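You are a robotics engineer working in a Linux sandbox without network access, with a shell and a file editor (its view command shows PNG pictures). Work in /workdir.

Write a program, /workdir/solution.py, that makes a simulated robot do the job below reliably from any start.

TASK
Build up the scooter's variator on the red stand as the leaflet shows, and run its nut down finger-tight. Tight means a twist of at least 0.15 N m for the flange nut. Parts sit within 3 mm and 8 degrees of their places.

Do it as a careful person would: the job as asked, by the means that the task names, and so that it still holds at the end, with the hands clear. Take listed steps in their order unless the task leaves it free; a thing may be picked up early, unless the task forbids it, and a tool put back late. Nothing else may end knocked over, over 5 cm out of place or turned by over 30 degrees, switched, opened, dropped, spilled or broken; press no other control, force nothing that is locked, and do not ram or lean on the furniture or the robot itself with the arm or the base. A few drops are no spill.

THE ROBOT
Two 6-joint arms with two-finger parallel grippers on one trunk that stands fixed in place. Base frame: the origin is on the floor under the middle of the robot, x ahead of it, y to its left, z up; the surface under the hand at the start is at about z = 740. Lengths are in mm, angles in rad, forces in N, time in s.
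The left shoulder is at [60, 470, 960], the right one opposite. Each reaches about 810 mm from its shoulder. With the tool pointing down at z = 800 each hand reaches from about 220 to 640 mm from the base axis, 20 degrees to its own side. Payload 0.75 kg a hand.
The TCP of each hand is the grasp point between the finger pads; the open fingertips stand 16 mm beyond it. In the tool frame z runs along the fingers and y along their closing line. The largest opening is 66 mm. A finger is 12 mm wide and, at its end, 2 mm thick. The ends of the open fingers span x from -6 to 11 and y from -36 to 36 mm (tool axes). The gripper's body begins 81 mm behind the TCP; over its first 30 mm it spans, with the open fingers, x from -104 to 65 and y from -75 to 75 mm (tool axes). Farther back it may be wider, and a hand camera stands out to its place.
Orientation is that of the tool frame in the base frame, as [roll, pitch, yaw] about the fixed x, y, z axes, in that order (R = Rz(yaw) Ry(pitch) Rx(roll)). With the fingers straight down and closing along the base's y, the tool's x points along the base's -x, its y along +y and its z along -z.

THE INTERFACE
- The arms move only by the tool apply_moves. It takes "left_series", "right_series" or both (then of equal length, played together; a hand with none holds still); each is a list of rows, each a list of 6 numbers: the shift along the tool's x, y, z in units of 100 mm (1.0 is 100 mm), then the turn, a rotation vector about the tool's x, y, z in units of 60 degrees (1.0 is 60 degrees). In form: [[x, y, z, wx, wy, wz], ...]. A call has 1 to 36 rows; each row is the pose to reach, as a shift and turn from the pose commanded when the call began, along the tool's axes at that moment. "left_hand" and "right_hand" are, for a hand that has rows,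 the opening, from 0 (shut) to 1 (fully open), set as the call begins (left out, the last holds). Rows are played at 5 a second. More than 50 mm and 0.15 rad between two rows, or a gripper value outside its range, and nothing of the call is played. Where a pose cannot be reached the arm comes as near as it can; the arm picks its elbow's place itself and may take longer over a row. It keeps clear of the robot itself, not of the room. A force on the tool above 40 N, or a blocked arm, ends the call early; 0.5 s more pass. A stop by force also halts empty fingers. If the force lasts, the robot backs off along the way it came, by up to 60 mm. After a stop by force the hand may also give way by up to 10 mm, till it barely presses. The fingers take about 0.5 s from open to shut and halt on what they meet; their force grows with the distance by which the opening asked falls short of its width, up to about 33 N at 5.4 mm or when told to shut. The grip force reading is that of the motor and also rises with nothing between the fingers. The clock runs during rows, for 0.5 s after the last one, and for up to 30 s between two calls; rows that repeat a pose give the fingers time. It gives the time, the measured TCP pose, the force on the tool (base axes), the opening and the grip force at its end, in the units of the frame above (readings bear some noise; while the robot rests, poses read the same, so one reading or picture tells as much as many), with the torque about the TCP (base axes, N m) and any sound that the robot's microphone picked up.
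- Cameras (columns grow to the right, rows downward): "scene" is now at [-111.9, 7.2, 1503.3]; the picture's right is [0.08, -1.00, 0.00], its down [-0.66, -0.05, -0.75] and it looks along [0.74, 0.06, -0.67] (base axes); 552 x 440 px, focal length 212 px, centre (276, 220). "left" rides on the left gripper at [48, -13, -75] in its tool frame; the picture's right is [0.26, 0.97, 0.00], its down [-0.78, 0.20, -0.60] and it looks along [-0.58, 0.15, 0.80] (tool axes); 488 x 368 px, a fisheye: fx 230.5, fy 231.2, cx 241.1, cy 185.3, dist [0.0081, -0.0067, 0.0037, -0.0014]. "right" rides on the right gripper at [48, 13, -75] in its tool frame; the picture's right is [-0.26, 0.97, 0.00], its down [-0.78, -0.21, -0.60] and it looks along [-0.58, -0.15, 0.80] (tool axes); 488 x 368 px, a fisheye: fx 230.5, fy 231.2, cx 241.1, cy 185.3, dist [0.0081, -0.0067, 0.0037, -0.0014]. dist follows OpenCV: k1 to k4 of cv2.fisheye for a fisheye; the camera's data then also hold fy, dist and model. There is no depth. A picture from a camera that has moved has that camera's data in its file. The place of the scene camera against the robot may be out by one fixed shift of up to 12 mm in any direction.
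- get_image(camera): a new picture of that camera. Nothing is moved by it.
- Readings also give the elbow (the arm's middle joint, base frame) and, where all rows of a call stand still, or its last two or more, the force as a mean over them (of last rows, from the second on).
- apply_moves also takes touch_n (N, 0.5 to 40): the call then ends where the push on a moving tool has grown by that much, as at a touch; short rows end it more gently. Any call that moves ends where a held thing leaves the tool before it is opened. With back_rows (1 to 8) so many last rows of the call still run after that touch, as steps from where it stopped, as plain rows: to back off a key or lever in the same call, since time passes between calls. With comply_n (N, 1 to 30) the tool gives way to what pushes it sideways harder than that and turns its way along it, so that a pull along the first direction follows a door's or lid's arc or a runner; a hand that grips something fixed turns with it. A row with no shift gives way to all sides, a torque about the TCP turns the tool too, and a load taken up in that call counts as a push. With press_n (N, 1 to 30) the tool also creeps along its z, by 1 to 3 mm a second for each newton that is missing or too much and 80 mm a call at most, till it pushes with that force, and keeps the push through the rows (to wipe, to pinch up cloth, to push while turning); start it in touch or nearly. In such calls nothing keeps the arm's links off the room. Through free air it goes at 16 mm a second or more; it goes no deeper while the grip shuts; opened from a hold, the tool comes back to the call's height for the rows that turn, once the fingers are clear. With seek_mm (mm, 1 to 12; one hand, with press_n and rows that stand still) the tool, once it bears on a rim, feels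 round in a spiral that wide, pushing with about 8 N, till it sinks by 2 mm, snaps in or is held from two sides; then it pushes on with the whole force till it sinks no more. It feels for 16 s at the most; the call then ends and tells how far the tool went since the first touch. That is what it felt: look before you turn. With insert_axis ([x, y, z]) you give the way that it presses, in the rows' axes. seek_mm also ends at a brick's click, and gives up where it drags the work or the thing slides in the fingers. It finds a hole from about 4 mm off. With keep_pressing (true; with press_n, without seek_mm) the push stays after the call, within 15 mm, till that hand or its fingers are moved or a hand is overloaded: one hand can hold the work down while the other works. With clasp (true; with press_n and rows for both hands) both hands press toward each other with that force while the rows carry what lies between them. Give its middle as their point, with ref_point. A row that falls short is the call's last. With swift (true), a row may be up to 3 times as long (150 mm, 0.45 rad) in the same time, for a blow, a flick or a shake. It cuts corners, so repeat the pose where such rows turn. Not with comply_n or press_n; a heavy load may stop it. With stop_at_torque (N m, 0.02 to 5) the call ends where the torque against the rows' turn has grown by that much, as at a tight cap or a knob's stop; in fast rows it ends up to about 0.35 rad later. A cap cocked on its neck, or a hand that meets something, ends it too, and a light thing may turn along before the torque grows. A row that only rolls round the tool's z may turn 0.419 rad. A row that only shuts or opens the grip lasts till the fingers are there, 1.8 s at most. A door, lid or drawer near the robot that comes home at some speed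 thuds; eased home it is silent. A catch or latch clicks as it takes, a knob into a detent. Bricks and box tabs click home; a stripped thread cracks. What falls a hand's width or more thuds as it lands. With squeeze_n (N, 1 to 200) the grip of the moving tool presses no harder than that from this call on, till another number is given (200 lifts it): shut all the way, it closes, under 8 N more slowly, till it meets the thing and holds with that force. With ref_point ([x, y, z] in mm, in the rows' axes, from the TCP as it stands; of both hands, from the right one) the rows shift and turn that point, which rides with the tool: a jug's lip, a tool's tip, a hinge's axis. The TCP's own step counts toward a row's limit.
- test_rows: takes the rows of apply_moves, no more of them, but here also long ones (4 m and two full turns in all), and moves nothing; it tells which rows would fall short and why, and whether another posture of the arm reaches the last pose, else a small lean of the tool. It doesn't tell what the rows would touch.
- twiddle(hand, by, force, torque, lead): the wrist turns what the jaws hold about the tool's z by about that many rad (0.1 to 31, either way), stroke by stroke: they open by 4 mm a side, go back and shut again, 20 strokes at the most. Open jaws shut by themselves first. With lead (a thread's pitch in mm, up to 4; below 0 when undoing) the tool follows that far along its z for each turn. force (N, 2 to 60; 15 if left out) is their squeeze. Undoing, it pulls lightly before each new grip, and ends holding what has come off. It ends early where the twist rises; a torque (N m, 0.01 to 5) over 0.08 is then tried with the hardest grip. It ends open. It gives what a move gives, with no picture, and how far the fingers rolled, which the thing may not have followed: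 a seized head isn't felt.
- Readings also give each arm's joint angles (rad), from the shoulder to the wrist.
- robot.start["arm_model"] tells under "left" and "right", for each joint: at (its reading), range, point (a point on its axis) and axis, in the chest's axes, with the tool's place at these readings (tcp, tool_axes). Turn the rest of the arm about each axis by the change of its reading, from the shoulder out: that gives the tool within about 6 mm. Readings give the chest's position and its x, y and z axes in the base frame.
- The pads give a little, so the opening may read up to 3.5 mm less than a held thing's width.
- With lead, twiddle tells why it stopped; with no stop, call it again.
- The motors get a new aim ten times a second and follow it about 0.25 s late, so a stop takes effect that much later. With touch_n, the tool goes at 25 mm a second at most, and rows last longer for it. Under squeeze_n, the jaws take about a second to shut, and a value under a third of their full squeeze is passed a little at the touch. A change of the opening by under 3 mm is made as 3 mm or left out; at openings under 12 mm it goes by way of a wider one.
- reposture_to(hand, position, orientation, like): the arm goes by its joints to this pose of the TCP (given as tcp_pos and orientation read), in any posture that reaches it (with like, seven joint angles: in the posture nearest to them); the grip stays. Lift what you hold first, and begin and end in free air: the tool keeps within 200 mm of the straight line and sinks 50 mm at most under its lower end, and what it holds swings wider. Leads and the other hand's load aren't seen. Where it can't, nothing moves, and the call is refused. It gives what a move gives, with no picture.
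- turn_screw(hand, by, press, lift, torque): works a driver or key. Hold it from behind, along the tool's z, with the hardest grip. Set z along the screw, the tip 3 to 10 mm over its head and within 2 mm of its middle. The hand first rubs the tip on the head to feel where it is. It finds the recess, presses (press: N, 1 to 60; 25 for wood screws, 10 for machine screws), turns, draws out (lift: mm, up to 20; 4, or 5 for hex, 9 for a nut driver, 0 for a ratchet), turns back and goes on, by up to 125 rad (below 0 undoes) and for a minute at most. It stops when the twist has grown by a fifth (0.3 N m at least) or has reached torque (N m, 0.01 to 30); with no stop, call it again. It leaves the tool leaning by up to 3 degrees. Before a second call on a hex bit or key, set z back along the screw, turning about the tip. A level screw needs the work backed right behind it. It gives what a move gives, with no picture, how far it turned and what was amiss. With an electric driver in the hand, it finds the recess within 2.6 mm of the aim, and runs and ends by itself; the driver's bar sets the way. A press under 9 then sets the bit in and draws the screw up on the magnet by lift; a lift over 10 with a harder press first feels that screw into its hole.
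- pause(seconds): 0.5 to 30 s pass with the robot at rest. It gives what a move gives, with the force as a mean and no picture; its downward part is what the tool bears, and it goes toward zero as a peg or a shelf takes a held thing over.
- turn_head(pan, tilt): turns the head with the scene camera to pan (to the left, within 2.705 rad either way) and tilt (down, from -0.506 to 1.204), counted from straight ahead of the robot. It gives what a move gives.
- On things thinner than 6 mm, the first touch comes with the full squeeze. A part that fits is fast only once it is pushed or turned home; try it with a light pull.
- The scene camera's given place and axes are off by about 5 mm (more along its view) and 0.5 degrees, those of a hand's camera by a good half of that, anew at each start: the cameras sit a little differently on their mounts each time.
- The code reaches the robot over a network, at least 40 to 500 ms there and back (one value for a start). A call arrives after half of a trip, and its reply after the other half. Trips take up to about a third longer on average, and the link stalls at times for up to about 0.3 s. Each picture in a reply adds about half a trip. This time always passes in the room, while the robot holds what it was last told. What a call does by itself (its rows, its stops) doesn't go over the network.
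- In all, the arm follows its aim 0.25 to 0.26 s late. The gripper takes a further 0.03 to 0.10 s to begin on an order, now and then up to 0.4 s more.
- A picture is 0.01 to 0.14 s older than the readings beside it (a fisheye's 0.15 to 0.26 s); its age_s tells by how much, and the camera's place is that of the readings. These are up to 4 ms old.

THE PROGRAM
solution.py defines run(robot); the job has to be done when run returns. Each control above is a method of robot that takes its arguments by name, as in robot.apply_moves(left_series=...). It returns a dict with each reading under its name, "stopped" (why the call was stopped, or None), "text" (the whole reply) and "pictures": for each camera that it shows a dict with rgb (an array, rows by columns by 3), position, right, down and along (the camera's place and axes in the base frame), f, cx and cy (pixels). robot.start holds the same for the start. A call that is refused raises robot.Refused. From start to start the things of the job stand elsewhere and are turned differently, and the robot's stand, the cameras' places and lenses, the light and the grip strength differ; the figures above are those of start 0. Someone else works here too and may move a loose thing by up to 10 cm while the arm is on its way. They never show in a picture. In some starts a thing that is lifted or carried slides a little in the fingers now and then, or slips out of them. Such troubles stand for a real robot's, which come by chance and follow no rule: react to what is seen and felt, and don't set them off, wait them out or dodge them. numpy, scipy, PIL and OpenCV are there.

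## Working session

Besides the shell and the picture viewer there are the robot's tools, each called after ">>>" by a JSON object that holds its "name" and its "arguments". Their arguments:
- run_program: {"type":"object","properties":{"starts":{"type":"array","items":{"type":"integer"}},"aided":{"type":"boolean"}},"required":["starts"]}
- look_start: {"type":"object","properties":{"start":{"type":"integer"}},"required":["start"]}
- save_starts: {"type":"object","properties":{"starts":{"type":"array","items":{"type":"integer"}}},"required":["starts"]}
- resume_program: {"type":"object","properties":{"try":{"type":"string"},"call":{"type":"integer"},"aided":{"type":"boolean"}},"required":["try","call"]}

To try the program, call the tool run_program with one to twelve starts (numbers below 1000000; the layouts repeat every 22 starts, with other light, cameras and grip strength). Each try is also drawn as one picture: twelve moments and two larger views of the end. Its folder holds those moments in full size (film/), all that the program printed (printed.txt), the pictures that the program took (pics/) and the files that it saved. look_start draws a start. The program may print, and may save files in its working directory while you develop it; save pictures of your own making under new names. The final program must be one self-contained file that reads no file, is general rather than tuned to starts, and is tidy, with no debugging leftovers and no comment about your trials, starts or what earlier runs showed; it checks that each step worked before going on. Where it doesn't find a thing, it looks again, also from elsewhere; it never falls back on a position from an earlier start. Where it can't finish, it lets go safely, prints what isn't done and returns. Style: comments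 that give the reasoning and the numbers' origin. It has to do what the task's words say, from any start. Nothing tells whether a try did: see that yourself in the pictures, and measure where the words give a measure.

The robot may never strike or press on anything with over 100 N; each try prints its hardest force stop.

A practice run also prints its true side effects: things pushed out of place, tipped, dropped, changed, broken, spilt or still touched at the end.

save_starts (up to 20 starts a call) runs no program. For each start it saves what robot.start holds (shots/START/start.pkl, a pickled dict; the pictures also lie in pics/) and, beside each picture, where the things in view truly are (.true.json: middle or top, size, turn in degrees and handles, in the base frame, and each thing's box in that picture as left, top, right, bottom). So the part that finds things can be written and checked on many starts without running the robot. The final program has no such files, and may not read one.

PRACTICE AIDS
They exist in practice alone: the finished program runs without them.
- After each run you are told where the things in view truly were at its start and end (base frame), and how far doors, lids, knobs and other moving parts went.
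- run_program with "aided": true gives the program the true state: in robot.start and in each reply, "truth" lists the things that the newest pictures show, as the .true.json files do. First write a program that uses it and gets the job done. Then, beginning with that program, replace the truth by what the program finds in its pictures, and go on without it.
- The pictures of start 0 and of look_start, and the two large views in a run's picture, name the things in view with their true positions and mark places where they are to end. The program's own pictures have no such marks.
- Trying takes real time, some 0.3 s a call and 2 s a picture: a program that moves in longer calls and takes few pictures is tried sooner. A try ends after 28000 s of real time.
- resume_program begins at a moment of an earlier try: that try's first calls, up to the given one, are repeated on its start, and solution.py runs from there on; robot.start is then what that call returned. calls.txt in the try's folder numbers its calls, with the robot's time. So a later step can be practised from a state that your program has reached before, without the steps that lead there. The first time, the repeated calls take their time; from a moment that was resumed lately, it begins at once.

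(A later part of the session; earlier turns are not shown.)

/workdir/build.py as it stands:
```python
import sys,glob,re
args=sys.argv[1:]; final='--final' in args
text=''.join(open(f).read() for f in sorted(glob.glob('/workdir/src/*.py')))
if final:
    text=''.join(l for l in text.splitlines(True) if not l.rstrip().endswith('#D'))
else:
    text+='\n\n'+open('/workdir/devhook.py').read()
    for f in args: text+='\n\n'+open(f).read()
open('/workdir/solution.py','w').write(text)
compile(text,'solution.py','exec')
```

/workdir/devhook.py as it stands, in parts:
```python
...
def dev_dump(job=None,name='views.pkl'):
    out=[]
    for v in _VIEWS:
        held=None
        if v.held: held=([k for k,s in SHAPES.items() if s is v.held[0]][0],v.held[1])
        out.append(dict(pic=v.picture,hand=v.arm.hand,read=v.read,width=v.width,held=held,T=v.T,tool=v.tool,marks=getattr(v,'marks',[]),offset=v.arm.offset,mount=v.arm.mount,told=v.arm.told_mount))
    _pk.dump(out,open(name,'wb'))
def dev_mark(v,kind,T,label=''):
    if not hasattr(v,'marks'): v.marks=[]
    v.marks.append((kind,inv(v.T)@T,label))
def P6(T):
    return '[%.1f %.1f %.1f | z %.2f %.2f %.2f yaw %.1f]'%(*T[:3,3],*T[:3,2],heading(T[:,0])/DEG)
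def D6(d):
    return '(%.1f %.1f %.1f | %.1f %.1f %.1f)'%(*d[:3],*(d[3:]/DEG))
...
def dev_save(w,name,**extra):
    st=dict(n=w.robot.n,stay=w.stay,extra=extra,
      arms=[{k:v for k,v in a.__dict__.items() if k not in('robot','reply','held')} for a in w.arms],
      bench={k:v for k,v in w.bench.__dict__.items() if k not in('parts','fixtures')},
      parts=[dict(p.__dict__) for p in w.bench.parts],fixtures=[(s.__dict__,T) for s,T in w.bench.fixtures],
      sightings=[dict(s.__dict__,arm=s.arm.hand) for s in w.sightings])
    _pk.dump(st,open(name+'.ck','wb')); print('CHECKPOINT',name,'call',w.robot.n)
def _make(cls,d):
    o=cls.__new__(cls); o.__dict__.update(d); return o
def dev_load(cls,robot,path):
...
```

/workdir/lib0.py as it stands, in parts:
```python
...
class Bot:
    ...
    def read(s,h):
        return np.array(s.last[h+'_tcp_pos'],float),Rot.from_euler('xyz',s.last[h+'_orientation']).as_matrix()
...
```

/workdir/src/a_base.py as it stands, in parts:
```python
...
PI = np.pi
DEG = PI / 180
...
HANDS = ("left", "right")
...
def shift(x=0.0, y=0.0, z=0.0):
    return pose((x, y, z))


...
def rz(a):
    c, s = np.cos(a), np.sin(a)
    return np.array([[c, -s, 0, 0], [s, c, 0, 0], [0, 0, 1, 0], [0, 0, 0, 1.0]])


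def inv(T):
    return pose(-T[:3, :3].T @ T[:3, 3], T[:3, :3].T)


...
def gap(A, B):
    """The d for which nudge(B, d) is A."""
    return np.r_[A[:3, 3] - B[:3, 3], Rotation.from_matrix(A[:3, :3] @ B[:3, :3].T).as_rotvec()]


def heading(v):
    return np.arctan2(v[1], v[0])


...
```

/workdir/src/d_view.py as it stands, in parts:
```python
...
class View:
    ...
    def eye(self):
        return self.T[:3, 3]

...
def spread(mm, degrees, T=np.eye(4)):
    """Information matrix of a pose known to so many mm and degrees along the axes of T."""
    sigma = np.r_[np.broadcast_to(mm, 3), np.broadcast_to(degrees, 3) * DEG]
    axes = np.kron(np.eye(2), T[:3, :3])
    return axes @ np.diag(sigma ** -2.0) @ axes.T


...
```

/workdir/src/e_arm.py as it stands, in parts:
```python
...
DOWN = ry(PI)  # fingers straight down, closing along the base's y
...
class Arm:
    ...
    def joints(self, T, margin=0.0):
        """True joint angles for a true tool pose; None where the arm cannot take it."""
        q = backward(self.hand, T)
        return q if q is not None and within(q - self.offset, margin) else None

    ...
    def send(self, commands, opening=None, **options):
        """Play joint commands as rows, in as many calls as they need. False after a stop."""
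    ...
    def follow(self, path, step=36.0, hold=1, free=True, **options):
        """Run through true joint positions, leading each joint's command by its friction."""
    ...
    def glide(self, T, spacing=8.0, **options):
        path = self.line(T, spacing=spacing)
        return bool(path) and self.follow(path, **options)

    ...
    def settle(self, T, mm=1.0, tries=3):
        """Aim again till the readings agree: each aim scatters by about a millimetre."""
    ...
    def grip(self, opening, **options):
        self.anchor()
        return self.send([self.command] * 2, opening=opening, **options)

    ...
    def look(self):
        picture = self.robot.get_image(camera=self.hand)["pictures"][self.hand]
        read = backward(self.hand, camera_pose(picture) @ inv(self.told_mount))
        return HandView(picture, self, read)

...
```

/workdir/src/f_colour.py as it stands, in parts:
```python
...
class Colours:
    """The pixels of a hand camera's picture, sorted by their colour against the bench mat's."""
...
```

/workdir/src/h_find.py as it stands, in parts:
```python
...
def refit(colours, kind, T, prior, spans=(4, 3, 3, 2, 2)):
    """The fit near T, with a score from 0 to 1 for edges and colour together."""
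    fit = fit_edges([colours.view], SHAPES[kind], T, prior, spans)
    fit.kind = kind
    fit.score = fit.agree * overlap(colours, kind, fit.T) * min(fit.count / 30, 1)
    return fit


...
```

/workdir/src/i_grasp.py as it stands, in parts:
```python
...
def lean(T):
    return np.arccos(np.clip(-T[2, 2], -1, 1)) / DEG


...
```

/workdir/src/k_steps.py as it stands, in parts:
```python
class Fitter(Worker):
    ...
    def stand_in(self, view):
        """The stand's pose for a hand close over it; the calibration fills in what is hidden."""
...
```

```bash
cd /workdir && cat src/j_job.py
```

```text
# ---------------------------------------------------------------- the job

class Trouble(Exception):
    """A step cannot be done."""


class Lost(Trouble):
    """A part has left the fingers."""


class Worker:
    """Moves the arms about the bench and keeps the picture of the bench up to date."""

    def __init__(self, robot):
        self.robot = robot
        self.arms = [Arm(robot, hand) for hand in HANDS]
        self.bench = Bench()
        self.planner = Planner(self.bench, self.arms)
        self.sightings, self.stay = [], 0

    # ------------------------------------------------------------ getting about

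    def raised(self, arm, q, z):
        """The posture with the tool at least at height z, drawn in where the reach demands."""
        T = forward(arm.hand, q)
        inward = unit((SHOULDER[arm.hand] - T[:3, 3]) * [1, 1, 0])
        for back in range(0, 200, 4):
            higher = arm.joints(pose(inward * back + UP * max(z - T[2, 3], 0)) @ T, -0.07)
            if higher is not None:
                return higher
        return q

    def route(self, arm, goal, opening):
        """Up, across by the joints and down again, as low as leaves 14 mm of room."""
        solids, opening = self.bench.solids(), max(opening, arm.width)

        def room(q):
            return self.bench.clearance(forward(arm.hand, q), opening, solids, arm.held)

        def between(a, b):
            n = int(np.abs((b - a) * [28, 28, 20, 10, 10, 7.5]).max()) + 1  # about 20 mm apart
            return [a + (b - a) * (i + 1) / n for i in range(n)]

        ends = arm.tool[2, 3], forward(arm.hand, goal)[2, 3]
        tight = min(room(arm.q), room(goal)) - 1
        best = (-np.inf, None)
        for z in [min(ends)] + list(np.arange(max(ends), max(max(ends), 960) + 1, 20)):
            a, b = self.raised(arm, arm.q, z), self.raised(arm, goal, z)
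            lifts, across = between(arm.q, a) + between(b, goal), between(a, b)
            spare = min(min(map(room, across)) - 14, min(map(room, lifts)) - min(tight, 5))
            if spare > best[0]:
                best = spare, [a, b, goal]
            if spare >= 0:
                break
        return best[1]

    def travel(self, arm, T, opening=None):
        goal = arm.joints(T)
        if goal is None:
            raise Trouble("a pose is out of reach")
        for other in self.arms:
            if other is not arm and norm((other.tool - T)[:2, 3]) < 380:
                self.park(other)
        for _ in range(3):
            if arm.follow(self.route(arm, goal, opening or 0), opening=opening, hold=2):
                return
            arm.glide(shift(z=20) @ arm.tool)
        raise Trouble("the arm is stopped on its way")

    def park(self, arm):
        home = shift(300, arm.side * 440, 960) @ DOWN
        if norm((arm.tool - home)[:3, 3]) > 40:
            arm.follow(self.route(arm, arm.joints(home), 0))

    def viewpoint(self, arm, p, distance, lean=10, swing=0, off=15):
        """A free pose from which p shows, so many degrees from the tool's axis, before the fingers."""
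        sight = turn(unit(np.cross(UP, -arm.mount[:3, 3])) * off * DEG)[:3, 2]
        outward = heading(p - SHOULDER[arm.hand])
        solids = self.bench.solids()
        options = itertools.product((0, 30, 70), range(0, 60, 10), (0, 25, -25, 60, -60))
        for farther, more, aside in sorted(options, key=lambda o: o[0] + o[1] + abs(o[2]) / 2):
            T = rz(outward + (swing + aside) * DEG) @ ry(-(lean + more) * DEG) @ DOWN
            T = pose(p - carry(T, arm.mount[:3, 3] + (distance + farther) * sight)) @ T
            if arm.joints(T, 0.05) is not None and self.bench.clearance(T, 66, solids, arm.held) > 12:
                eye = carry(T, arm.mount[:3, 3])
                sightline = eye + np.outer(np.linspace(0, 1 - 25 / distance, 30), p - eye)
                if self.bench.stand is None or norm((p - self.bench.stand[:3, 3])[:2]) < 62 \
                        or self.bench.room(sightline, np.zeros(30), self.bench.assembly()) > 8:
                    return T
        return None

    def view_of(self, arm, p, distance, **options):
        T = self.viewpoint(arm, p, distance, **options)
        if T is None:
            return None
        self.travel(arm, T, opening=None if arm.held else 66)
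        return arm.look()

    # ------------------------------------------------------------ the stand and the calibration

    def fitted_solids(self):
        return self.bench.assembly()[1:]

    def sight(self, view, search=0.0):
        """The stand's pose as this picture shows it, or None; it also serves the calibration."""
        fit = sight_stand(view, self.bench.stand, self.fitted_solids(), search)
        if search > 4 * DEG:  # from far off, the first fit may stop short
            fit = sight_stand(view, fit.T, self.fitted_solids(), 2 * DEG)
        print("  stand in", view.index, view.arm.hand, "%.2f" % fit.agree, fit.count, D6(gap(fit.T, self.bench.stand)))  #D
        dev_mark(view, "stand", fit.T)  #D
        if fit.agree < 0.55 or fit.count < 120:
            return None
        self.sightings.append(Sighting(view, fit, self.stay))
        return fit.T

    def recalibrate(self):
        self.bench.stand = calibrate(self.arms, self.sightings[:16] + self.sightings[16:][-16:])

    def sweep_bench(self, variant=0):
        """Pictures of all the bench that the arms can reach, overlapping by half."""
        views = []
        for arm in self.arms:
            for x, y in (400, 340), (600, 340), (610, 110), (420, 100):
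                p = np.array([x + 30 * np.sin(2.0 * variant), arm.side * (y + 40 * np.sin(variant)), TABLE])
                views.append(self.view_of(arm, p, 250, lean=5, swing=25 * np.sin(4.0 * variant), off=8))
            self.park(arm)
        return [view for view in views if view]

    def find_stand(self, views):
        """Find the stand, and calibrate both arms on it."""
        fits = [(discover_stand(Colours(view)), view) for view in views]
        fits = [(fit.agree * min(fit.count / 700, 1), fit.T) for fit, _ in fits if fit]
        print("discover", [(round(s, 2), P6(T)) for s, T in fits])  #D
        if not fits or max(score for score, _ in fits) < 0.4:
            return False
        T = max(fits, key=lambda item: item[0])[1]
        self.bench.stand = shift(T[0, 3], T[1, 3], TABLE) @ rz(heading(T[:, 0]))
        # Views that differ in lean and roll tell the wrist's offsets apart.
        close = []
        for arm in self.arms:
            for distance, lean, swing in (190, 0, 35), (190, 35, 0), (190, 0, -35):
                close.append(self.view_of(arm, carry(self.bench.stand, 45 * UP), distance,
                                          lean=lean, swing=swing, off=5))
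            self.park(arm)
        close = self.close_views = [view for view in close if view]
        seen = [(view, self.sight(view, 10 * DEG)) for view in close]
        seen = [(view, T) for view, T in seen if T is not None]
        if {view.arm for view, _ in seen} != set(self.arms):
            self.sightings.clear()
            return False
        marks = [sum(likeness(view, MARKS, [T @ rz(k * PI / 3)], 0.8)[0] for view, T in seen)
                 for k in range(6)]
        print("marks", np.array(marks))  #D
        for sighting in self.sightings:
            sighting.seen = sighting.seen @ rz(np.argmax(marks) * PI / 3)
        self.recalibrate()
        # With the cameras placed better, the fits are made anew, and in the wide views too.
        self.sightings.clear()
        for view in close + views:
            if norm(view.eye - self.bench.stand[:3, 3]) < 340:
                self.sight(view.place(), 3 * DEG)
        self.recalibrate()
        return True

    # ------------------------------------------------------------ the loose parts

    def take_stock(self, views):
        pictures = [Colours(view.place()) for view in views]
        if not self.bench.fixtures:
            self.bench.find_leaflet(pictures)
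        self.bench.chart(pictures)
        self.bench.parts = []
        for kind in "plate", "boss":
            if all(kind != other for other, _ in self.bench.fitted):
                note_steel_part(pictures, self.bench, kind)
        note_small_parts(pictures, self.bench)
        for colours in pictures:
            forget_missing(colours, self.bench)
        print([(p.kind or p.colour, p.p.round().tolist()) for p in self.bench.parts])  #D

    def get_to_know(self):
        for variant in range(3):
            views = self.sweep_bench(variant)
            for arm in self.arms:
                arm.find_fingers([view for view in views if view.arm is arm])
            if self.find_stand([view.place() for view in views]):
                return self.take_stock(views + self.close_views)
        raise Trouble("the red stand was not found")

    def nearer_arm(self, p):
        return min(self.arms, key=lambda arm: norm((p - SHOULDER[arm.hand])[:2]))

    def examine(self, part):
        """Tell from close by what a part is and how it lies. False if it is not there."""
        kinds = [part.kind] if part.colour == "grey" else [k for k in COLOUR if COLOUR[k] == part.colour]
        arm, size, pictures, fits = self.nearer_arm(part.p), SHAPES[kinds[0]].radius, [], []
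        for swing in 0, 65, -65:
            view = self.view_of(arm, part.p, 125 + size, swing=swing)
            if view is None:
                continue
            colours = Colours(view)
            near = [view.on_level(view.pixel(p), part.p[2])
                    for p, _, _ in patches(colours, self.bench, part.colour, part)]
            spot = min(near + [part.p + (size + 14) * UP], key=lambda p: norm(p - part.p))
            if spot[2] < part.p[2] + 1:
                pictures.append(colours)
                fits += distinct(recognise(colours, kinds, spot, self.bench), 4)
            elif not pictures:
                break
            if len(pictures) > 1:
                fits = [cross_check(pictures, fit) for fit in fits]
            fits = distinct(fits, 4)
            print("  examine", view.index, [(f.kind, "%.2f" % f.score, P6(f.T)) for f in fits[:3]])  #D
            dev_mark(view, fits[0].kind, fits[0].T, "%.2f" % fits[0].score)  #D
            lead = fits[0].score - max([fit.score for fit in fits[1:]] + [0])
            # Steel mirrors, and near a board's edge the height is open: both need two pictures.
            plain = part.colour != "grey" and len(self.bench.floors(part.p, size + 3)) == 1
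            if (fits[0].score > 0.45 and lead > 0.04 if len(pictures) > 1 else
                    fits[0].score > 0.6 and lead > 0.1 and plain):
                break
        found = bool(fits) and fits[0].score > 0.25
        if found:
            part.kind, part.T = fits[0].kind, levelled(fits[0].kind, fits[0].T)
        else:
            self.bench.parts.remove(part)
        for colours in pictures:
            forget_missing(colours, self.bench)
        if view is not None:
            note_small_parts([Colours(view)], self.bench)
        return found and part in self.bench.parts

    def check_hold(self, arm, kind, grasp):
        """Measure how the part sits in the fingers now. Returns the picture that showed it."""
        # The pads give by up to 3.5 mm.
        if not grasp.width - 5 < arm.width < grasp.width + 3:
            raise Lost(f"the {kind} is not in the fingers")
        arm.held = None
        view = arm.look()
        colours, shape, expected = Colours(view), SHAPES[kind], view.tool @ inv(grasp.T)
        prior = spread((2.5, 0.8, 2.5), (3, 10, 3), view.tool)
        starts = [expected, sweep(view, shape, expected, 0.05, 1.5)[0]]
        fit = max((refit(colours, kind, T, prior, (5, 4, 3, 3, 2, 2)) for T in starts),
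                  key=lambda fit: fit.score)
        print("  hold", view.index, "w %.1f" % arm.width, "%.2f %.2f %d" % (fit.score, fit.agree, fit.count), D6(gap(inv(view.tool) @ fit.T, inv(grasp.T))))  #D
        dev_mark(view, kind, fit.T, "hold %.2f" % fit.score)  #D
        if fit.score > 0.3:
            grasp.T = inv(fit.T) @ view.tool
        arm.held = view.held = shape, inv(grasp.T)
        return view.place()

    def take(self, part, arm, grasp, opening):
        """Pick a part up. False if it was no longer where it had been seen."""
        self.travel(arm, part.T @ grasp.T @ shift(z=-30), opening)
        colours = Colours(arm.look())
        fit = track(colours, part.kind, part.T)
        print("  pre-grasp", colours.view.index, "%.2f" % fit.score, D6(gap(fit.T, part.T)))  #D
        dev_mark(colours.view, part.kind, fit.T, "pre %.2f" % fit.score)  #D
        if fit.score < 0.3:
            return False
        part.T = fit.T
        T = part.T @ grasp.T
        for back in 14, 0:
            arm.glide(T @ shift(z=-back), spacing=5)
            arm.settle(T @ shift(z=-back), 1.2)
        print("  at grasp", D6(gap(inv(T) @ arm.tool, np.eye(4))))  #D
        # Closing draws the part to the middle, but leaves it as it lay in the other directions.
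        off = inv(T) @ arm.tool
        grasp.T = grasp.T @ shift(off[0, 3], 0, off[2, 3])
        arm.grip(0)
        self.bench.parts.remove(part)
        arm.glide(shift(z=30) @ T, spacing=6)
        self.check_hold(arm, part.kind, grasp)
        return True

    def let_go(self, arm, opening, away=30):
        arm.grip(opening)
        arm.held = None
        arm.withdraw(arm.tool @ shift(z=-away))

    def lay(self, part, arm, grasp, keep_clear=()):
        """Set the held part down on the mat, as near to the way it goes in as can be."""
        spots, solids = self.planner.spots(arm, part, keep_clear), self.bench.solids()
        T = self.planner.laying(arm, part, grasp, spots, solids)[1]
        if T is None:
            raise Trouble(f"there is no place to put the {part.kind}")
        self.travel(arm, shift(z=22) @ T @ grasp.T)
        self.check_hold(arm, part.kind, grasp)
        arm.glide(shift(z=3) @ T @ grasp.T, spacing=5)
        arm.press(2, 7)
        part.T, part.laid = arm.tool @ inv(grasp.T), part.laid + 1
        print("  laid", P6(part.T), "foot %.1f" % (part.p[2] - foot(SHAPES[part.kind], part.T)), "lean %.0f" % lean(arm.tool))  #D
        self.let_go(arm, grasp.width + 9)
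        self.bench.parts.append(part)

    def candidates(self, kind):
        found = [part for part in self.bench.parts
                 if part.kind == kind or part.kind is None and part.colour == COLOUR[kind]]
        return sorted(found, key=lambda part: (part.failures, -part.laid, part.kind is None, part.p[0]))

    def fetch(self, kind):
        """Get a part into a hand, held so that it can be built in. Returns arm and grasp."""
        surveys = 0
        for _ in range(24):
            if not self.candidates(kind):
                surveys += 1
                if surveys > 3:
                    raise Trouble(f"no {kind} was found")
                self.take_stock(self.sweep_bench(surveys))
                continue
            part = self.candidates(kind)[0]
            if not self.examine(part) or part.kind != kind:
                continue
            plan = self.planner.plan(part)
            try:
                if plan and self.take(part, *plan[:3]):
                    arm, grasp, _, direct = plan
                    if direct and self.planner.seating(arm, kind, grasp, self.bench.solids())[0] < np.inf:
                        return arm, grasp
                    self.lay(part, arm, grasp)
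                else:
                    part.failures += 1
            except Lost as loss:
                print(loss)
        raise Trouble(f"the {kind} could not be picked up")
```

```bash
cd /workdir && cat src/k_steps.py; echo ------; cat exp/e5.py; echo -----; cat exp/e7.py; ls runs | tail -5; ls runs/016_start22
```

```text
class Fitter(Worker):
    """Builds the variator."""

    # ------------------------------------------------------------ bringing the stand near

    def skirt(self):
        """Points round the stand's foot and pulley, in its own frame."""
        return STAND.points[np.linalg.norm(STAND.points[:, :2], axis=1) > 61][::3]

    def slide_room(self, goal, solids, boards=True):
        """The least room round the stand on its straight way to goal."""
        here, skirt = self.bench.stand, self.skirt()
        way = np.linspace(0, 1, 14)[:, None] * np.r_[goal - here[:2, 3], 0]
        points = (carry(here, skirt) + way[:, None]).reshape(-1, 3)
        rooms = [shape.distance(carry(inv(T), points)).min() for shape, T in solids]
        if boards:
            gaps = ndimage.distance_transform_edt(self.bench.heights == TABLE) * CELL
            cells = np.round((points[:, :2] - GRID[0, 0]) / CELL).astype(int).clip(0)
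            rooms.append(np.percentile(gaps[cells[:, 0], cells[:, 1]], 0.3))
        return min(rooms + [50])

    def working_place(self):
        """Where both arms reach all round the stud with the hand upright, clear of the boards."""
        places = [np.array([x, y], float) for x in (335, 350, 365) for y in range(-24, 25, 6)]
        return min(places, key=lambda p: abs(p[0] - 345) / 10 + abs(p[1]) / 4
                   - min(self.slide_room(p, []), 10))

    def stud_grasp(self, goal):
        """An arm and a grasp low on the stud that hold for the whole way to goal."""
        here, solids = self.bench.stand, self.bench.solids()
        move = shift(*(goal - here[:2, 3]) * 1.15)
        best = np.inf, None, None
        for cost, arm, grasp in self.planner.picks("stand", here):
            T = here @ grasp.T
            cost += posture_cost(arm, move @ T, 30)
            if cost < best[0]:
                cost += room_cost(self.bench.clearance(T, 28, solids) - 1)
                best = min(best, (cost, arm, T), key=lambda option: option[0])
        return best[1:]

    def drag(self, goal):
        arm, T = self.stud_grasp(goal)
        if arm is None:
            raise Trouble("the stand is out of reach")
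        print("drag", arm.hand, goal, "lean %.0f" % lean(T))  #D
        G = inv(self.bench.stand) @ T
        self.travel(arm, T @ shift(z=-55), 28)
        seen = self.sight(arm.look(), 2 * DEG)
        if seen is None:
            return
        T = seen @ G
        for back in 25, 0:
            arm.glide(T @ shift(z=-back), spacing=6)
            arm.settle(T @ shift(z=-back), 1.5)
        arm.grip(0)
        start, way = arm.tool, np.r_[goal - seen[:2, 3], 0]
        # The stand takes some 13 N to slide. The arm gives under that, most of all round its
        # shoulder, so the aim runs ahead by a lead that is corrected after each leg.
        outward = unit((start[:3, 3] - SHOULDER[arm.hand]) * [1, 1, 0])
        lead, last = 22 * unit(way) - 14 * (unit(way) @ outward) * outward + 2 * UP, start
        for gone in [*np.arange(15, norm(way) - 10, 35), norm(way)]:
            if not 7 < arm.width < 14:
                break
            aim = pose(gone * unit(way) + lead) @ start
            arm.follow(arm.line(aim, last, spacing=6), free=False)
            behind = (gone * unit(way) - (arm.tool - start)[:3, 3]) * [1, 1, 0]
            print("  drag behind", behind, arm.reply[arm.hand + "_wrist_force"], D6(gap(arm.tool, start)))  #D
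            if arm.reply["stopped"] or norm(behind) > 22:  # something is in the way
                break
            lead, last = lead + 0.7 * behind, aim
        arm.command_known = False  # anchoring the command anew takes the strain off the arm
        self.bench.stand = pose((arm.tool - start)[:3, 3] * [1, 1, 0]) @ self.bench.stand
        self.let_go(arm, 30, 60)

    def relocate_stand(self):
        """Find the stand again after it has moved."""
        self.stay += 1
        for distance in 175, 260, 330:
            for arm in sorted(self.arms, key=lambda arm: norm((arm.tool - self.bench.stand)[:3, 3])):
                view = self.view_of(arm, carry(self.bench.stand, 45 * UP), distance, off=8)
                if view is None:
                    continue
                if self.sight(view, 10 * DEG) is None:
                    fit = discover_stand(Colours(view))
                    if fit is None or fit.agree < 0.4:
                        continue
                    turns = [fit.T @ rz(k * PI / 3) for k in range(6)]
                    self.bench.stand = max(turns, key=lambda T: likeness(view, MARKS, [T], 0.8)[0]
                                           - 0.15 * norm(gap(T, self.bench.stand)[3:]))
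                    if self.sight(view, 2 * DEG) is None:
                        continue
                return self.recalibrate()
        raise Trouble("the red stand was lost from sight")

    def bring_stand_near(self):
        """No hand reaches down upright over the stand where it is put, so slide it nearer."""
        for _ in range(8):
            goal = self.working_place()
            if norm(goal - self.bench.stand[:2, 3]) < 11:
                return
            blocking = [part for part in self.bench.parts if part.failures < 3
                        and self.slide_room(goal, [part.solid], False) < 10]
            print("goal", goal, "blocking", [(p.kind, p.p.round()) for p in blocking])  #D
            for part in blocking:
                part.failures += 1
                if part in self.bench.parts and self.examine(part):
                    plan = self.planner.plan(part, False, [goal])
                    if plan and self.take(part, *plan[:3]):
                        self.lay(part, *plan[:2], [goal])
                        part.failures = 0
            if not blocking:
                self.drag(goal)
                self.relocate_stand()
        raise Trouble("the stand could not be brought within reach")

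    # ------------------------------------------------------------ building in

    def stand_in(self, view):
        """The stand's pose for a hand close over it; the calibration fills in what is hidden."""
        stand = self.sight(view, 1.5 * DEG) if view.held is None or view.held[0] is not SHAPES["plate"] else None
        if stand is None:
            view = copy.copy(view)
            view.screens = view.screens + self.fitted_solids()
            fit = fit_edges([view], STAND, self.bench.stand, spread((1.3, 1.3, 0.8), 0.25), (4, 3, 2, 2))
            print("  stand, partly", "%.2f" % fit.agree, fit.count, D6(gap(fit.T, self.bench.stand)))  #D
            if fit.agree < 0.5 and fit.count > 40:
                raise Trouble("the stand does not show")
            stand = fit.T
        return stand

    def aim(self, arm, kind, grasp, seat):
        """The tool's pose with the held part in its seat, from one picture of both."""
        self.view = self.check_hold(arm, kind, grasp)
        self.seen = self.stand_in(self.view)
        return self.seen @ seat @ grasp.T

    def approach(self, arm, kind, grasp):
        """Carry a part over its seat. Returns the seat, and the tool's pose with the part in it."""
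        seat = self.planner.seating(arm, kind, grasp, self.bench.solids())[1]
        self.travel(arm, shift(z=ENTRY[kind]) @ self.bench.stand @ seat @ grasp.T)
        return seat, self.aim(arm, kind, grasp, seat)

    def height(self, arm, T):
        return (arm.tool - T)[2, 3]

    def thread_on(self, arm, kind, grasp, seat, T):
        """Get a part's bore onto the stud. Returns the tool's pose with the part in its seat."""
        top = STUD_TOP + foot(SHAPES[kind], seat) - seat[2, 3]
        for _ in range(6):
            arm.settle(shift(z=top + 4) @ T, 0.6, 4)
            print("  over stud", D6(gap(arm.tool, T)))  #D
            arm.glide(shift(z=top - 8) @ T, spacing=2.5, free=False)
            print("  on stud", D6(gap(arm.tool, T)), "top %.1f" % top, arm.reply[arm.hand + "_wrist_force"])  #D
            if self.height(arm, T) < top - 4:
                return T
            arm.glide(shift(z=top + 7) @ T)
            T = self.aim(arm, kind, grasp, seat)
        raise Trouble(f"the {kind} does not go onto the stud")

    def leave(self, arm, kind, grasp, seat, play):
        """Let go of a part in its seat and draw back. Returns a picture of it."""
        arm.grip(grasp.width + play)
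        arm.held = None
        arm.withdraw(shift(z=45) @ arm.tool @ shift(z=-10))
        arm.grip(66)
        view = arm.look()
        stand = self.stand_in(view)
        fit = refit(Colours(view), kind, stand @ seat, spread(2.5, 5), (5, 4, 3, 3, 2, 2))
        dev_mark(view, kind, fit.T, "seat %.2f" % fit.score)  #D
        print("  seated", kind, view.index, "%.2f %.2f" % (fit.score, fit.agree), P6(inv(stand) @ fit.T), D6(gap(inv(seat) @ inv(stand) @ fit.T, np.eye(4))))  #D
        self.bench.fitted.append((kind, seat))

    def fit_boss(self):
        arm, grasp = self.fetch("boss")
        seat, T = self.approach(arm, "boss", grasp)
        T = self.thread_on(arm, "boss", grasp, seat, T)
        tips = carry(inv(self.bench.stand) @ T, (3, 0, 16))[2]
        arm.glide(shift(z=max(44 - tips, 3)) @ T, spacing=5, free=False)
        print("  down", D6(gap(arm.tool, T)), arm.reply[arm.hand + "_wrist_force"])  #D
        self.leave(arm, "boss", grasp, seat, 8)

    def fit_roller(self):
        arm, grasp = self.fetch("roller")
        seat, T = self.approach(arm, "roller", grasp)
        arm.glide(shift(z=11) @ T, spacing=5)
        arm.settle(shift(z=11) @ T, 1.0)
        arm.glide(shift(z=3) @ T, spacing=3)
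        print("  down", D6(gap(arm.tool, T)), arm.reply[arm.hand + "_wrist_force"])  #D
        self.leave(arm, "roller", grasp, seat, 5)

    def fit_plate(self):
        arm, grasp = self.fetch("plate")
        seat, T = self.approach(arm, "plate", grasp)
        T = self.thread_on(arm, "plate", grasp, seat, T)
        for height in 10, 1.5:
            arm.glide(shift(z=height) @ T, spacing=4, free=False)
            print("  down", D6(gap(arm.tool, T)), arm.reply[arm.hand + "_wrist_force"])  #D
            T = self.aim(arm, "plate", grasp, seat)
        arm.glide(T, free=False)
        print("  down", D6(gap(arm.tool, T)), arm.reply[arm.hand + "_wrist_force"])  #D
        self.leave(arm, "plate", grasp, seat, 8)

    def plate_in(self, view, stand):
        """The plate's pose on the stand, in the stand's frame."""
        seat = next(T for kind, T in self.bench.fitted if kind == "plate")
        view = copy.copy(view)
        view.screens = view.screens + [(ROUND, stand)] + [
            (SHAPES[kind], stand @ T) for kind, T in self.bench.fitted if kind in ("slide", "nut")]
        fit = fit_edges([view], SHAPES["plate"], stand @ seat, spread((1.2, 1.2, 0.5), (0.4, 0.4, 2)), (4, 3, 2, 2))
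        print("  plate", "%.2f" % fit.agree, fit.count, P6(inv(stand) @ fit.T))  #D
        return inv(stand) @ fit.T

    def fit_slide(self):
        arm, grasp = self.fetch("slide")
        seat, T = self.approach(arm, "slide", grasp)
        for _ in range(4):
            plate = self.plate_in(self.view, self.seen)
            notch = min((carry(inv(seat) @ plate @ rib, (50, 0, 0)) for rib in RIBS), key=norm)
            print("  notch", notch)  #D
            T = self.seen @ seat @ shift(notch[0] / 2, 0.7 * notch[1]) @ grasp.T
            arm.settle(shift(z=13) @ T, 0.5, 5)
            print("  over", D6(gap(inv(self.seen @ seat) @ arm.tool, inv(self.seen @ seat) @ T)))  #D
            arm.glide(shift(z=-1) @ T, spacing=2, free=False)
            print("  down", D6(gap(inv(self.seen @ seat) @ arm.tool, inv(self.seen @ seat) @ T)), arm.reply[arm.hand + "_wrist_force"])  #D
            self.aim(arm, "slide", grasp, seat)
            arm.press(10, 10)
            T = self.aim(arm, "slide", grasp, seat)
            print("  pressed", D6(gap(inv(self.seen @ seat) @ arm.tool, inv(self.seen @ seat) @ T)))  #D
            if self.height(arm, T) < 3:
                break
            arm.glide(shift(z=18) @ T)
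            self.aim(arm, "slide", grasp, seat)
        self.leave(arm, "slide", grasp, seat, 8)
------
def run(robot):
    import traceback
    w=Fitter(Counter(robot))
    try:
        w.get_to_know(); print('stand',P6(w.bench.stand)); dev_save(w,'survey')
        w.bring_stand_near(); print('stand',P6(w.bench.stand)); dev_save(w,'dragged')
        w.fit_boss(); dev_save(w,'boss')
        for k in range(6): w.fit_roller(); dev_save(w,'roller%d'%k)
        w.fit_plate(); dev_save(w,'plate')
    except Exception: traceback.print_exc()
    dev_dump()
-----
def brief(r,hand):
    keep=[l for l in r['text'].split('\n') if not any(l.startswith(x) for x in ('left_','right_','chest','head','t:'))]
    return ' | '.join(keep)[:400]+' F %s M %s'%(r[hand+'_wrist_force'],r[hand+'_torque'])
def run(robot):
    import traceback
    w=dev_load(Fitter,robot,'/workdir/runs/015_start22/slide2.ck'); robot=w.robot
    try:
        w.recalibrate()
        arm,grasp=w.fetch('nut')
        opts=[(arm.joints(w.bench.stand@SEATS['nut'][0]@s@grasp.T),s) for s in lookalikes('nut')]
        seat=SEATS['nut'][0]@min([o for o in opts if o[0] is not None],key=lambda o:abs(o[0][5]+2.2))[1]
        w.travel(arm,shift(z=26)@w.bench.stand@seat@grasp.T)
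        T=w.aim(arm,'nut',grasp,seat)
        print('nut in tool',P6(inv(grasp.T)))
        arm.settle(shift(z=21)@T,0.6,4); print('over',D6(gap(arm.tool,T)))
        dev_save(w,'over',grasp=grasp.__dict__,hand=arm.hand,seat=seat,T=T)
        arm.glide(shift(z=12)@T,spacing=2,free=False); print('down',D6(gap(arm.tool,T)),brief(arm.reply,arm.hand))
        arm.press(5,8); print('pressed',D6(gap(arm.tool,T)))
        T=w.aim(arm,'nut',grasp,seat); print('seen',D6(gap(arm.tool,T)),arm.q)
        for k in range(3):
            rows=[[0,0,0,0,0,0.15*(i+1)/(PI/3)] for i in range(10)]
            arm.note(robot.apply_moves(**{arm.hand+'_series':rows},press_n=5,stop_at_torque=0.2))
            print('turn',D6(gap(arm.tool,T)),'q5 %.2f'%arm.q[5],brief(arm.reply,arm.hand))
        arm.command_known=False
        w.check_hold(arm,'nut',grasp); arm.held=None
        for k in range(4):
            t=arm.reply['t']
            arm.note(robot.twiddle(hand=arm.hand,by=12,force=15,torque=0.25,lead=1.25))
            print('twiddle %.0fs'%(arm.reply['t']-t),D6(gap(arm.tool,T)),'q5 %.2f w %.1f'%(arm.q[5],arm.width),brief(arm.reply,arm.hand))
            v=arm.look(); S=w.stand_in(v); c=Colours(v)
            f=max((refit(c,'nut',S@shift(z=z)@rz(a*DEG),spread((0.7,0.7,3),(1,1,10))) for z in range(72,92,3) for a in (0,20,40)),key=lambda f:f.score)
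            dev_mark(v,'nut',f.T); print('   nut %.2f'%f.score,P6(inv(S)@f.T))
    except Exception: traceback.print_exc()
    dev_dump()
013_start22
014_start22
014_start45
015_start22
016_start22
calls.txt
film
film.png
over.ck
pics
printed.txt
solution.py
views.pkl
```

```bash
cd /workdir && tail -42 runs/016_start22/printed.txt | cut -c1-420; tail -22 runs/016_start22/calls.txt | cut -c1-250; ls runs/016_start22/pics | tail -8
```

```text
calibrated [-0.4  0.1  0.1  2.1  0.4  2.1 -0.2 -0.  -0.3  1.3 -0.8  1.5] rms 1.21 32
[]
[]
[('yellow', [414.0, -278.0, 748.0])]
  examine 24 [('nut', '0.71', '[414.7 -281.4 747.8 | z -0.03 0.01 1.00 yaw 49.7]'), ('roller', '0.41', '[411.0 -282.3 749.9 | z -0.96 -0.29 -0.00 yaw -130.8]'), ('roller', '0.36', '[412.4 -280.0 747.3 | z 0.01 -0.01 1.00 yaw 0.6]')]
plan nut cost 2 ('right', 19, 'lean 2', 31, True)
  pre-grasp 25 0.66 (1.1 0.7 0.0 | -0.4 0.1 0.6)
  at grasp (-0.7 -0.3 -0.0 | 0.1 0.1 0.2)
  hold 26 w 17.9 0.37 0.66 111 (0.0 0.1 0.4 | -0.1 -1.1 -1.8)
  hold 27 w 17.9 0.58 0.64 113 (0.2 0.0 -0.6 | -0.7 1.4 0.4)
  stand in 27 right 0.88 235 (0.1 -3.4 -0.1 | -0.3 -0.2 -0.0)
nut in tool [0.9 0.1 13.1 | z -0.01 -0.01 -1.00 yaw 118.6]
over (-0.1 -1.0 19.0 | -0.3 0.2 -0.0)
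CHECKPOINT over call 390
down (0.9 -0.2 17.7 | 0.2 -0.3 -0.1) right joints allow a turn about the tool's z of: [4.712, -1.222] F [4.0, 5.4, 14.8] M [-0.23, 0.25, -0.03]
   press 5 (-0.1 0.2 0.1 | -0.0 0.0 0.0) [0.5, -1.1, 8.6] {} 
pressed (0.8 -0.0 17.8 | 0.2 -0.3 -0.1)
  hold 28 w 17.9 0.45 0.62 115 (-0.4 -0.1 -0.2 | 0.7 -3.0 0.6)
  stand in 28 right 0.88 239 (0.4 -3.3 -0.0 | -0.3 -0.2 -0.0)
seen (0.7 -0.3 17.9 | 2.0 2.2 -0.6) [ 1.   0.8  1.1 -0.   1.2 -1.7]
turn (1.3 2.1 13.7 | 4.7 1.4 -85.8) q5 -0.26 right joints allow a turn about the tool's z of: [3.316, -2.793] F [1.1, 1.5, 4.8] M [0.06, 0.0, 0.05]
turn (1.6 2.6 8.6 | 5.8 0.4 -171.9) q5 1.24 right joints allow a turn about the tool's z of: [1.745, -4.189] F [-1.2, -1.5, 7.3] M [-0.38, 0.07, 0.04]
turn (2.2 2.8 7.6 | -1.5 1.1 101.8) q5 2.75 right joints allow a turn about the tool's z of: [0.349, -5.76] F [4.3, 5.5, 11.9] M [-0.18, 0.27, 0.04]
  hold 29 w 17.9 0.38 0.62 110 (-0.7 -0.1 -0.6 | 0.7 -0.4 -0.0)
twiddle 104s (2.8 4.8 -9.7 | -0.9 3.6 105.1) q5 2.68 w 65.9 fingers rolled: 2.548 | strokes: 5 F [-4.8, -6.9, 4.0] M [0.13, -0.06, -0.03]
  stand in 30 right 0.84 243 (3.3 -1.3 0.2 | 0.1 -0.3 -0.1)
   nut 0.57 [-0.4 -0.2 79.1 | z 0.00 -0.01 1.00 yaw 35.7]
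right arm stopped: the arm has no room for the strokes
twiddle 27s (4.6 4.9 -3.9 | 0.8 4.5 80.8) q5 3.09 w 29.2 fingers rolled: 0.052 | strokes: 3 | stopped: the arm has no room for the strokes F [2.6, 7.9, 1.9] M [-0.23, 0.09, 0.01]
  stand in 31 right 0.90 273 (2.9 -2.1 -0.1 | 0.1 -0.3 -0.1)
   nut 0.66 [0.8 0.1 80.3 | z 0.02 -0.00 1.00 yaw 36.7]
right arm stopped: the arm has no room for the strokes
twiddle 26s (5.0 5.1 -4.5 | 1.1 4.4 80.6) q5 3.09 w 29.2 fingers rolled: 0.052 | strokes: 3 | stopped: the arm has no room for the strokes F [4.3, 11.2, 3.3] M [-0.28, 0.07, -0.02]
  stand in 32 right 0.89 276 (3.0 -1.8 -0.3 | 0.2 -0.2 -0.2)
   nut 0.60 [0.8 0.1 80.2 | z 0.02 -0.01 1.00 yaw 36.8]
right arm stopped: the force on the tool changed by as much as was asked; the commanded pose is now the measured one
twiddle 32s (6.9 6.4 -11.1 | 1.1 4.7 80.6) q5 3.08 w 66.0 stopped: the force on the tool changed by as much as was asked; the commanded pose is now the measured one | fingers rolled: 0.0 | strokes: 0 F [-2.7, -5.4, 0.7] M [0.28, -0.17, -0.01]
  stand in 33 right 0.88 280 (2.9 -2.1 -0.1 | 0.1 -0.3 -0.1)
   nut 0.66 [0.8 0.1 80.1 | z 0.02 0.00 1.00 yaw 36.5]
384 700.2 s apply_moves
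385 701.6 s apply_moves
386 701.8 s get_image
387 703.3 s apply_moves
388 704.3 s apply_moves
389 705.4 s apply_moves
390 706.5 s apply_moves
391 708.2 s apply_moves
392 710.4 s apply_moves
393 710.6 s get_image
394 713.6 s apply_moves
395 716.3 s apply_moves
396 719.1 s apply_moves
397 719.2 s get_image
398 823.4 s twiddle
399 823.6 s get_image
400 850.5 s twiddle
401 850.6 s get_image
402 876.5 s twiddle
403 876.7 s get_image
404 908.1 s twiddle
405 908.3 s get_image
448_right.json
448_right.png
450_right.json
450_right.png
453_right.json
453_right.png
455_right.json
455_right.png
```

View /workdir/runs/016_start22/film.png

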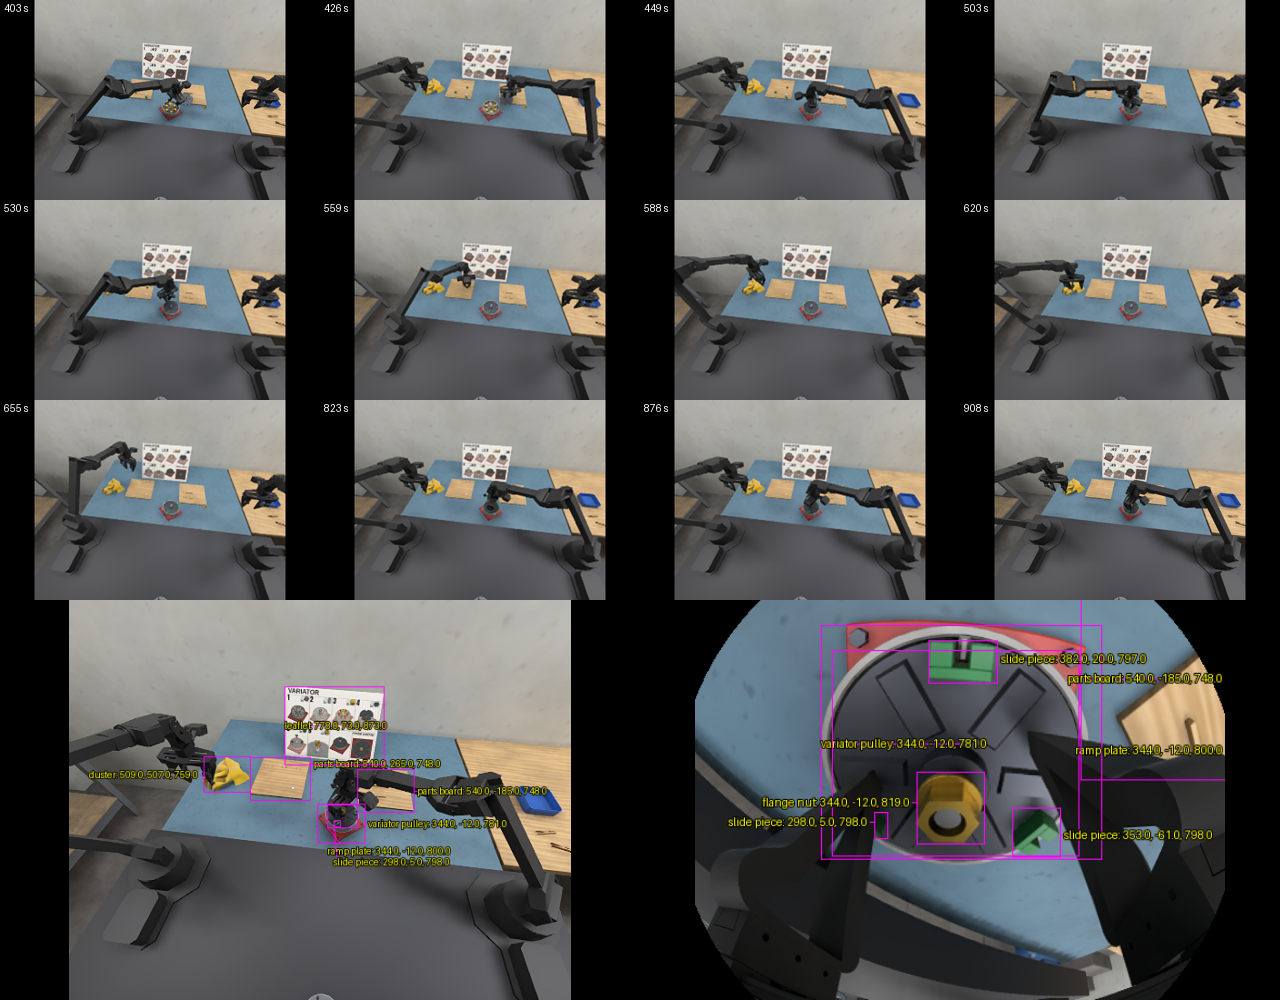

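```bash
cd /workdir && cat > exp/e8.py <<'EOF'
def brief(r,hand):
    return 't %.0f F %s M %s w %.1f %s'%(r['t'],r[hand+'_wrist_force'],r[hand+'_torque'],r[hand+'_width'],[l for l in r['text'].split('\n') if 'sound' in l or 'stopped' in l])
def roll(arm,by,step,**o):
    n=int(np.ceil(abs(by)/step))
    return arm.send([arm.command+np.eye(6)[5]*by*(i+1)/n for i in range(n)],**o)
def run(robot):
    import traceback
    w=dev_load(Fitter,robot,'/workdir/runs/016_start22/over.ck'); robot=w.robot
    arm=w.arms[HANDS.index(w.extra['hand'])]; grasp=_make(Grasp,w.extra['grasp']); seat=w.extra['seat']; T=w.extra['T']
    def st(l): print(l,(arm.tool-T)[:3,3],'lean %.1f q5 %.2f'%(lean(arm.tool),arm.q[5]),brief(arm.reply,arm.hand))
    def nut():
        v=arm.look(); S=w.stand_in(v); c=Colours(v)
        f=max((refit(c,'nut',S@shift(z=z)@rz(a*DEG),spread((0.4,0.4,3),(1,1,10))) for z in range(70,92,3) for a in (0,20,40)),key=lambda f:f.score)
        dev_mark(v,'nut',f.T); print('   nut %.2f'%f.score,P6(inv(S)@f.T),'in tool',P6(inv(v.tool)@f.T))
        return S,f.T
    try:
        arm.glide(shift(z=12)@T,spacing=2,free=False); st('down')
        for k in range(3):
            roll(arm,1.4,0.1,press_n=4,stop_at_torque=0.2); st('turn')
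        arm.command_known=False
        for k in range(9):
            arm.grip(34); st('open')
            S,N=nut()
            G=shift(z=-13.1)
            opts=[S@shift(z=(inv(S)@N)[2,3])@rz(heading((inv(S)@N)[:,0])+j*PI/3)@DOWN@G for j in range(6)]
            opts=[(arm.joints(o,0.05),o) for o in opts]
            q,A=min([o for o in opts if o[0] is not None],key=lambda o:o[0][5])
            arm.follow([q],hold=2); arm.settle(A,1.0); print('   at',D6(gap(arm.tool,A)))
            arm.grip(0); st('shut')
            dev_save(w,'stroke%d'%k,hand=arm.hand,T=T)
            ok=roll(arm,2.85-arm.read[5],0.1,stop_at_torque=0.25); st('turned %s'%ok)
            if not ok: break
        arm.grip(34); nut()
    except Exception: traceback.print_exc()
    dev_dump()
EOF
python3 build.py exp/e8.py
```

```text
(no output)
```

>>> {"name": "resume_program", "arguments": {"try": "016_start22", "call": 390}}

```text
start 22: the program ran to its end; ended at 904 s after 66 calls; force stops 0; side effects: none; picture: runs/017_start22/film.png
truly, at the start (base frame, mm): variator pulley middle [459.0, 47.0, 781.0], turned 33.0 degrees; steel boss middle [611.0, 372.0, 768.0], turned 84.0 degrees; ramp plate middle [465.0, -132.0, 761.0], turned 72.0 degrees; roller weight middle [667.0, 304.0, 750.0], turned -38.0 degrees; roller weight middle [647.0, -162.0, 759.0], turned -118.0 degrees; roller weight middle [572.0, 357.0, 759.0], turned 140.0 degrees; roller weight middle [485.0, -241.0, 759.0], turned 159.0 degrees; roller weight middle [547.0, 168.0, 759.0], turned -88.0 degrees; roller weight middle [563.0, -128.0, 759.0], turned 19.0 degrees; slide piece middle [439.0, 194.0, 758.0], turned 127.0 degrees; slide piece middle [546.0, 206.0, 758.0], turned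 -161.0 degrees; slide piece middle [481.0, 294.0, 758.0], turned 1.0 degrees; flange nut middle [412.0, -284.0, 746.0], turned 170.0 degrees; parts board middle [540.0, -185.0, 748.0], turned -90.0 degrees; parts board middle [540.0, 265.0, 748.0], turned -90.0 degrees; leaflet middle [778.0, 73.0, 873.0], turned -90.0 degrees
truly, at the end (base frame, mm): variator pulley middle [343.0, -17.0, 781.0], turned 40.0 degrees; ramp plate middle [343.0, -17.0, 799.0], turned 159.0 degrees; slide piece middle [297.0, 1.0, 797.0], turned 159.0 degrees; slide piece middle [351.0, -66.0, 797.0], turned -82.0 degrees; slide piece middle [382.0, 14.0, 797.0], turned 39.0 degrees; flange nut middle [343.0, -17.0, 812.0], turned -120.0 degrees; parts board middle [540.0, -185.0, 748.0], turned -90.0 degrees; duster middle [509.0, 507.0, 759.0], its own corners [[434.0, 565.0, 769.0], [487.0, 512.0, 741.0], [467.0, 449.0, 741.0], [581.0, 580.0, 741.0]], 28% lying open; parts board middle [540.0, 265.0, 748.0], turned -90.0 degrees; leaflet middle [778.0, 73.0, 873.0], turned -90.0 degrees
.87 t 801 F [-3.7, -7.2, -1.1] M [0.28, -0.13, 0.0] w 34.1 []
  stand in 3 right 0.88 233 (2.9 -4.4 -0.2 | 0.1 -0.3 0.0)
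   nut 0.66 [-0.0 0.1 76.6 | z 0.02 -0.02 1.00 yaw 35.0] in tool [-0.7 -0.4 12.5 | z 0.01 0.03 -1.00 yaw -0.8]
   at (-0.5 0.4 0.2 | 0.1 -0.0 0.0)
shut [ 2.4 -0.1  4.9] lean 0.6 q5 -2.39 t 814 F [1.0, 1.2, -4.7] M [0.2, -0.09, 0.01] w 17.9 []
CHECKPOINT stroke3 call 428
turned True [ 1.7 -0.   5.1] lean 0.4 q5 2.87 t 826 F [1.8, 4.5, -6.7] M [-0.16, 0.12, 0.04] w 17.9 []
open [1.8 0.1 5.5] lean 0.5 q5 2.87 t 828 F [4.9, 7.4, -3.9] M [0.01, -0.02, -0.01] w 34.1 []
  stand in 4 right 0.90 236 (2.9 -4.9 -0.1 | 0.2 -0.4 -0.0)
   nut 0.67 [0.1 0.1 75.7 | z 0.02 -0.01 1.00 yaw 33.6] in tool [-0.3 -0.1 14.9 | z 0.01 0.02 -1.00 yaw 0.2]
   at (0.1 0.1 -0.7 | -0.0 0.2 -0.0)
shut [ 3.  -0.2  2.9] lean 0.7 q5 -2.37 t 840 F [0.5, 3.9, 6.2] M [-0.11, 0.17, -0.04] w 17.9 []
CHECKPOINT stroke4 call 436
turned True [2.2 0.4 1.8] lean 0.7 q5 2.87 t 852 F [-2.1, -1.4, -1.9] M [0.26, -0.17, 0.01] w 17.9 []
open [ 3.  -1.2  1.3] lean 0.4 q5 2.87 t 854 F [1.1, 1.1, 1.4] M [0.23, -0.09, -0.01] w 34.1 []
  stand in 5 right 0.89 228 (2.7 -5.5 0.2 | 0.2 -0.3 0.0)
   nut 0.55 [0.0 0.1 74.4 | z 0.02 -0.01 1.00 yaw 33.8] in tool [0.7 -1.3 12.1 | z 0.01 0.02 -1.00 yaw -0.2]
   at (-0.7 -0.2 -0.4 | 0.0 0.1 0.2)
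shut [ 2.2 -0.6  3.2] lean 0.7 q5 -2.37 t 866 F [-6.5, -11.7, 0.8] M [0.19, -0.1, 0.02] w 18.1 []
CHECKPOINT stroke5 call 444
turned True [ 2.  -0.5  1.8] lean 0.4 q5 2.87 t 878 F [-3.4, -4.7, 1.5] M [-0.19, 0.13, 0.04] w 17.9 []
open [ 2.2 -0.5  1.9] lean 0.5 q5 2.87 t 880 F [-4.1, -6.5, -0.4] M [0.3, -0.11, -0.02] w 34.1 []
  stand in 6 right 0.90 233 (2.8 -5.5 -0.0 | 0.2 -0.2 0.0)
   nut 0.39 [0.0 0.2 73.4 | z 0.02 -0.01 1.00 yaw 34.2] in tool [-0.3 -0.3 13.8 | z 0.01 0.03 -1.00 yaw -0.3]
   at (0.2 -0.2 -1.2 | -0.0 -0.1 -0.2)
shut [ 2.6 -1.1  1. ] lean 0.7 q5 -2.38 t 892 F [8.3, 16.0, -1.1] M [-0.3, 0.04, -0.02] w 17.9 []
CHECKPOINT stroke6 call 451
right arm stopped: stopped in row 8 (right hand): the torque grew by the amount asked; the commanded pose is now the measured one
turned False [ 0.5 -1.3  0.7] lean 0.5 q5 1.07 t 901 F [-4.9, -5.8, 0.4] M [0.23, -0.06, -0.04] w 18.2 ['stopped in row 8 (right hand): the torque grew by the amount asked; the commanded pose is now the measured one']
  stand in 7 right 0.86 237 (0.8 -3.3 -0.1 | 0.0 0.0 0.0)
   nut 0.38 [-0.3 0.3 73.3 | z -0.01 0.01 1.00 yaw 20.5] in tool [-1.4 1.2 9.0 | z 0.01 0.00 -1.00 yaw 116.2]
```

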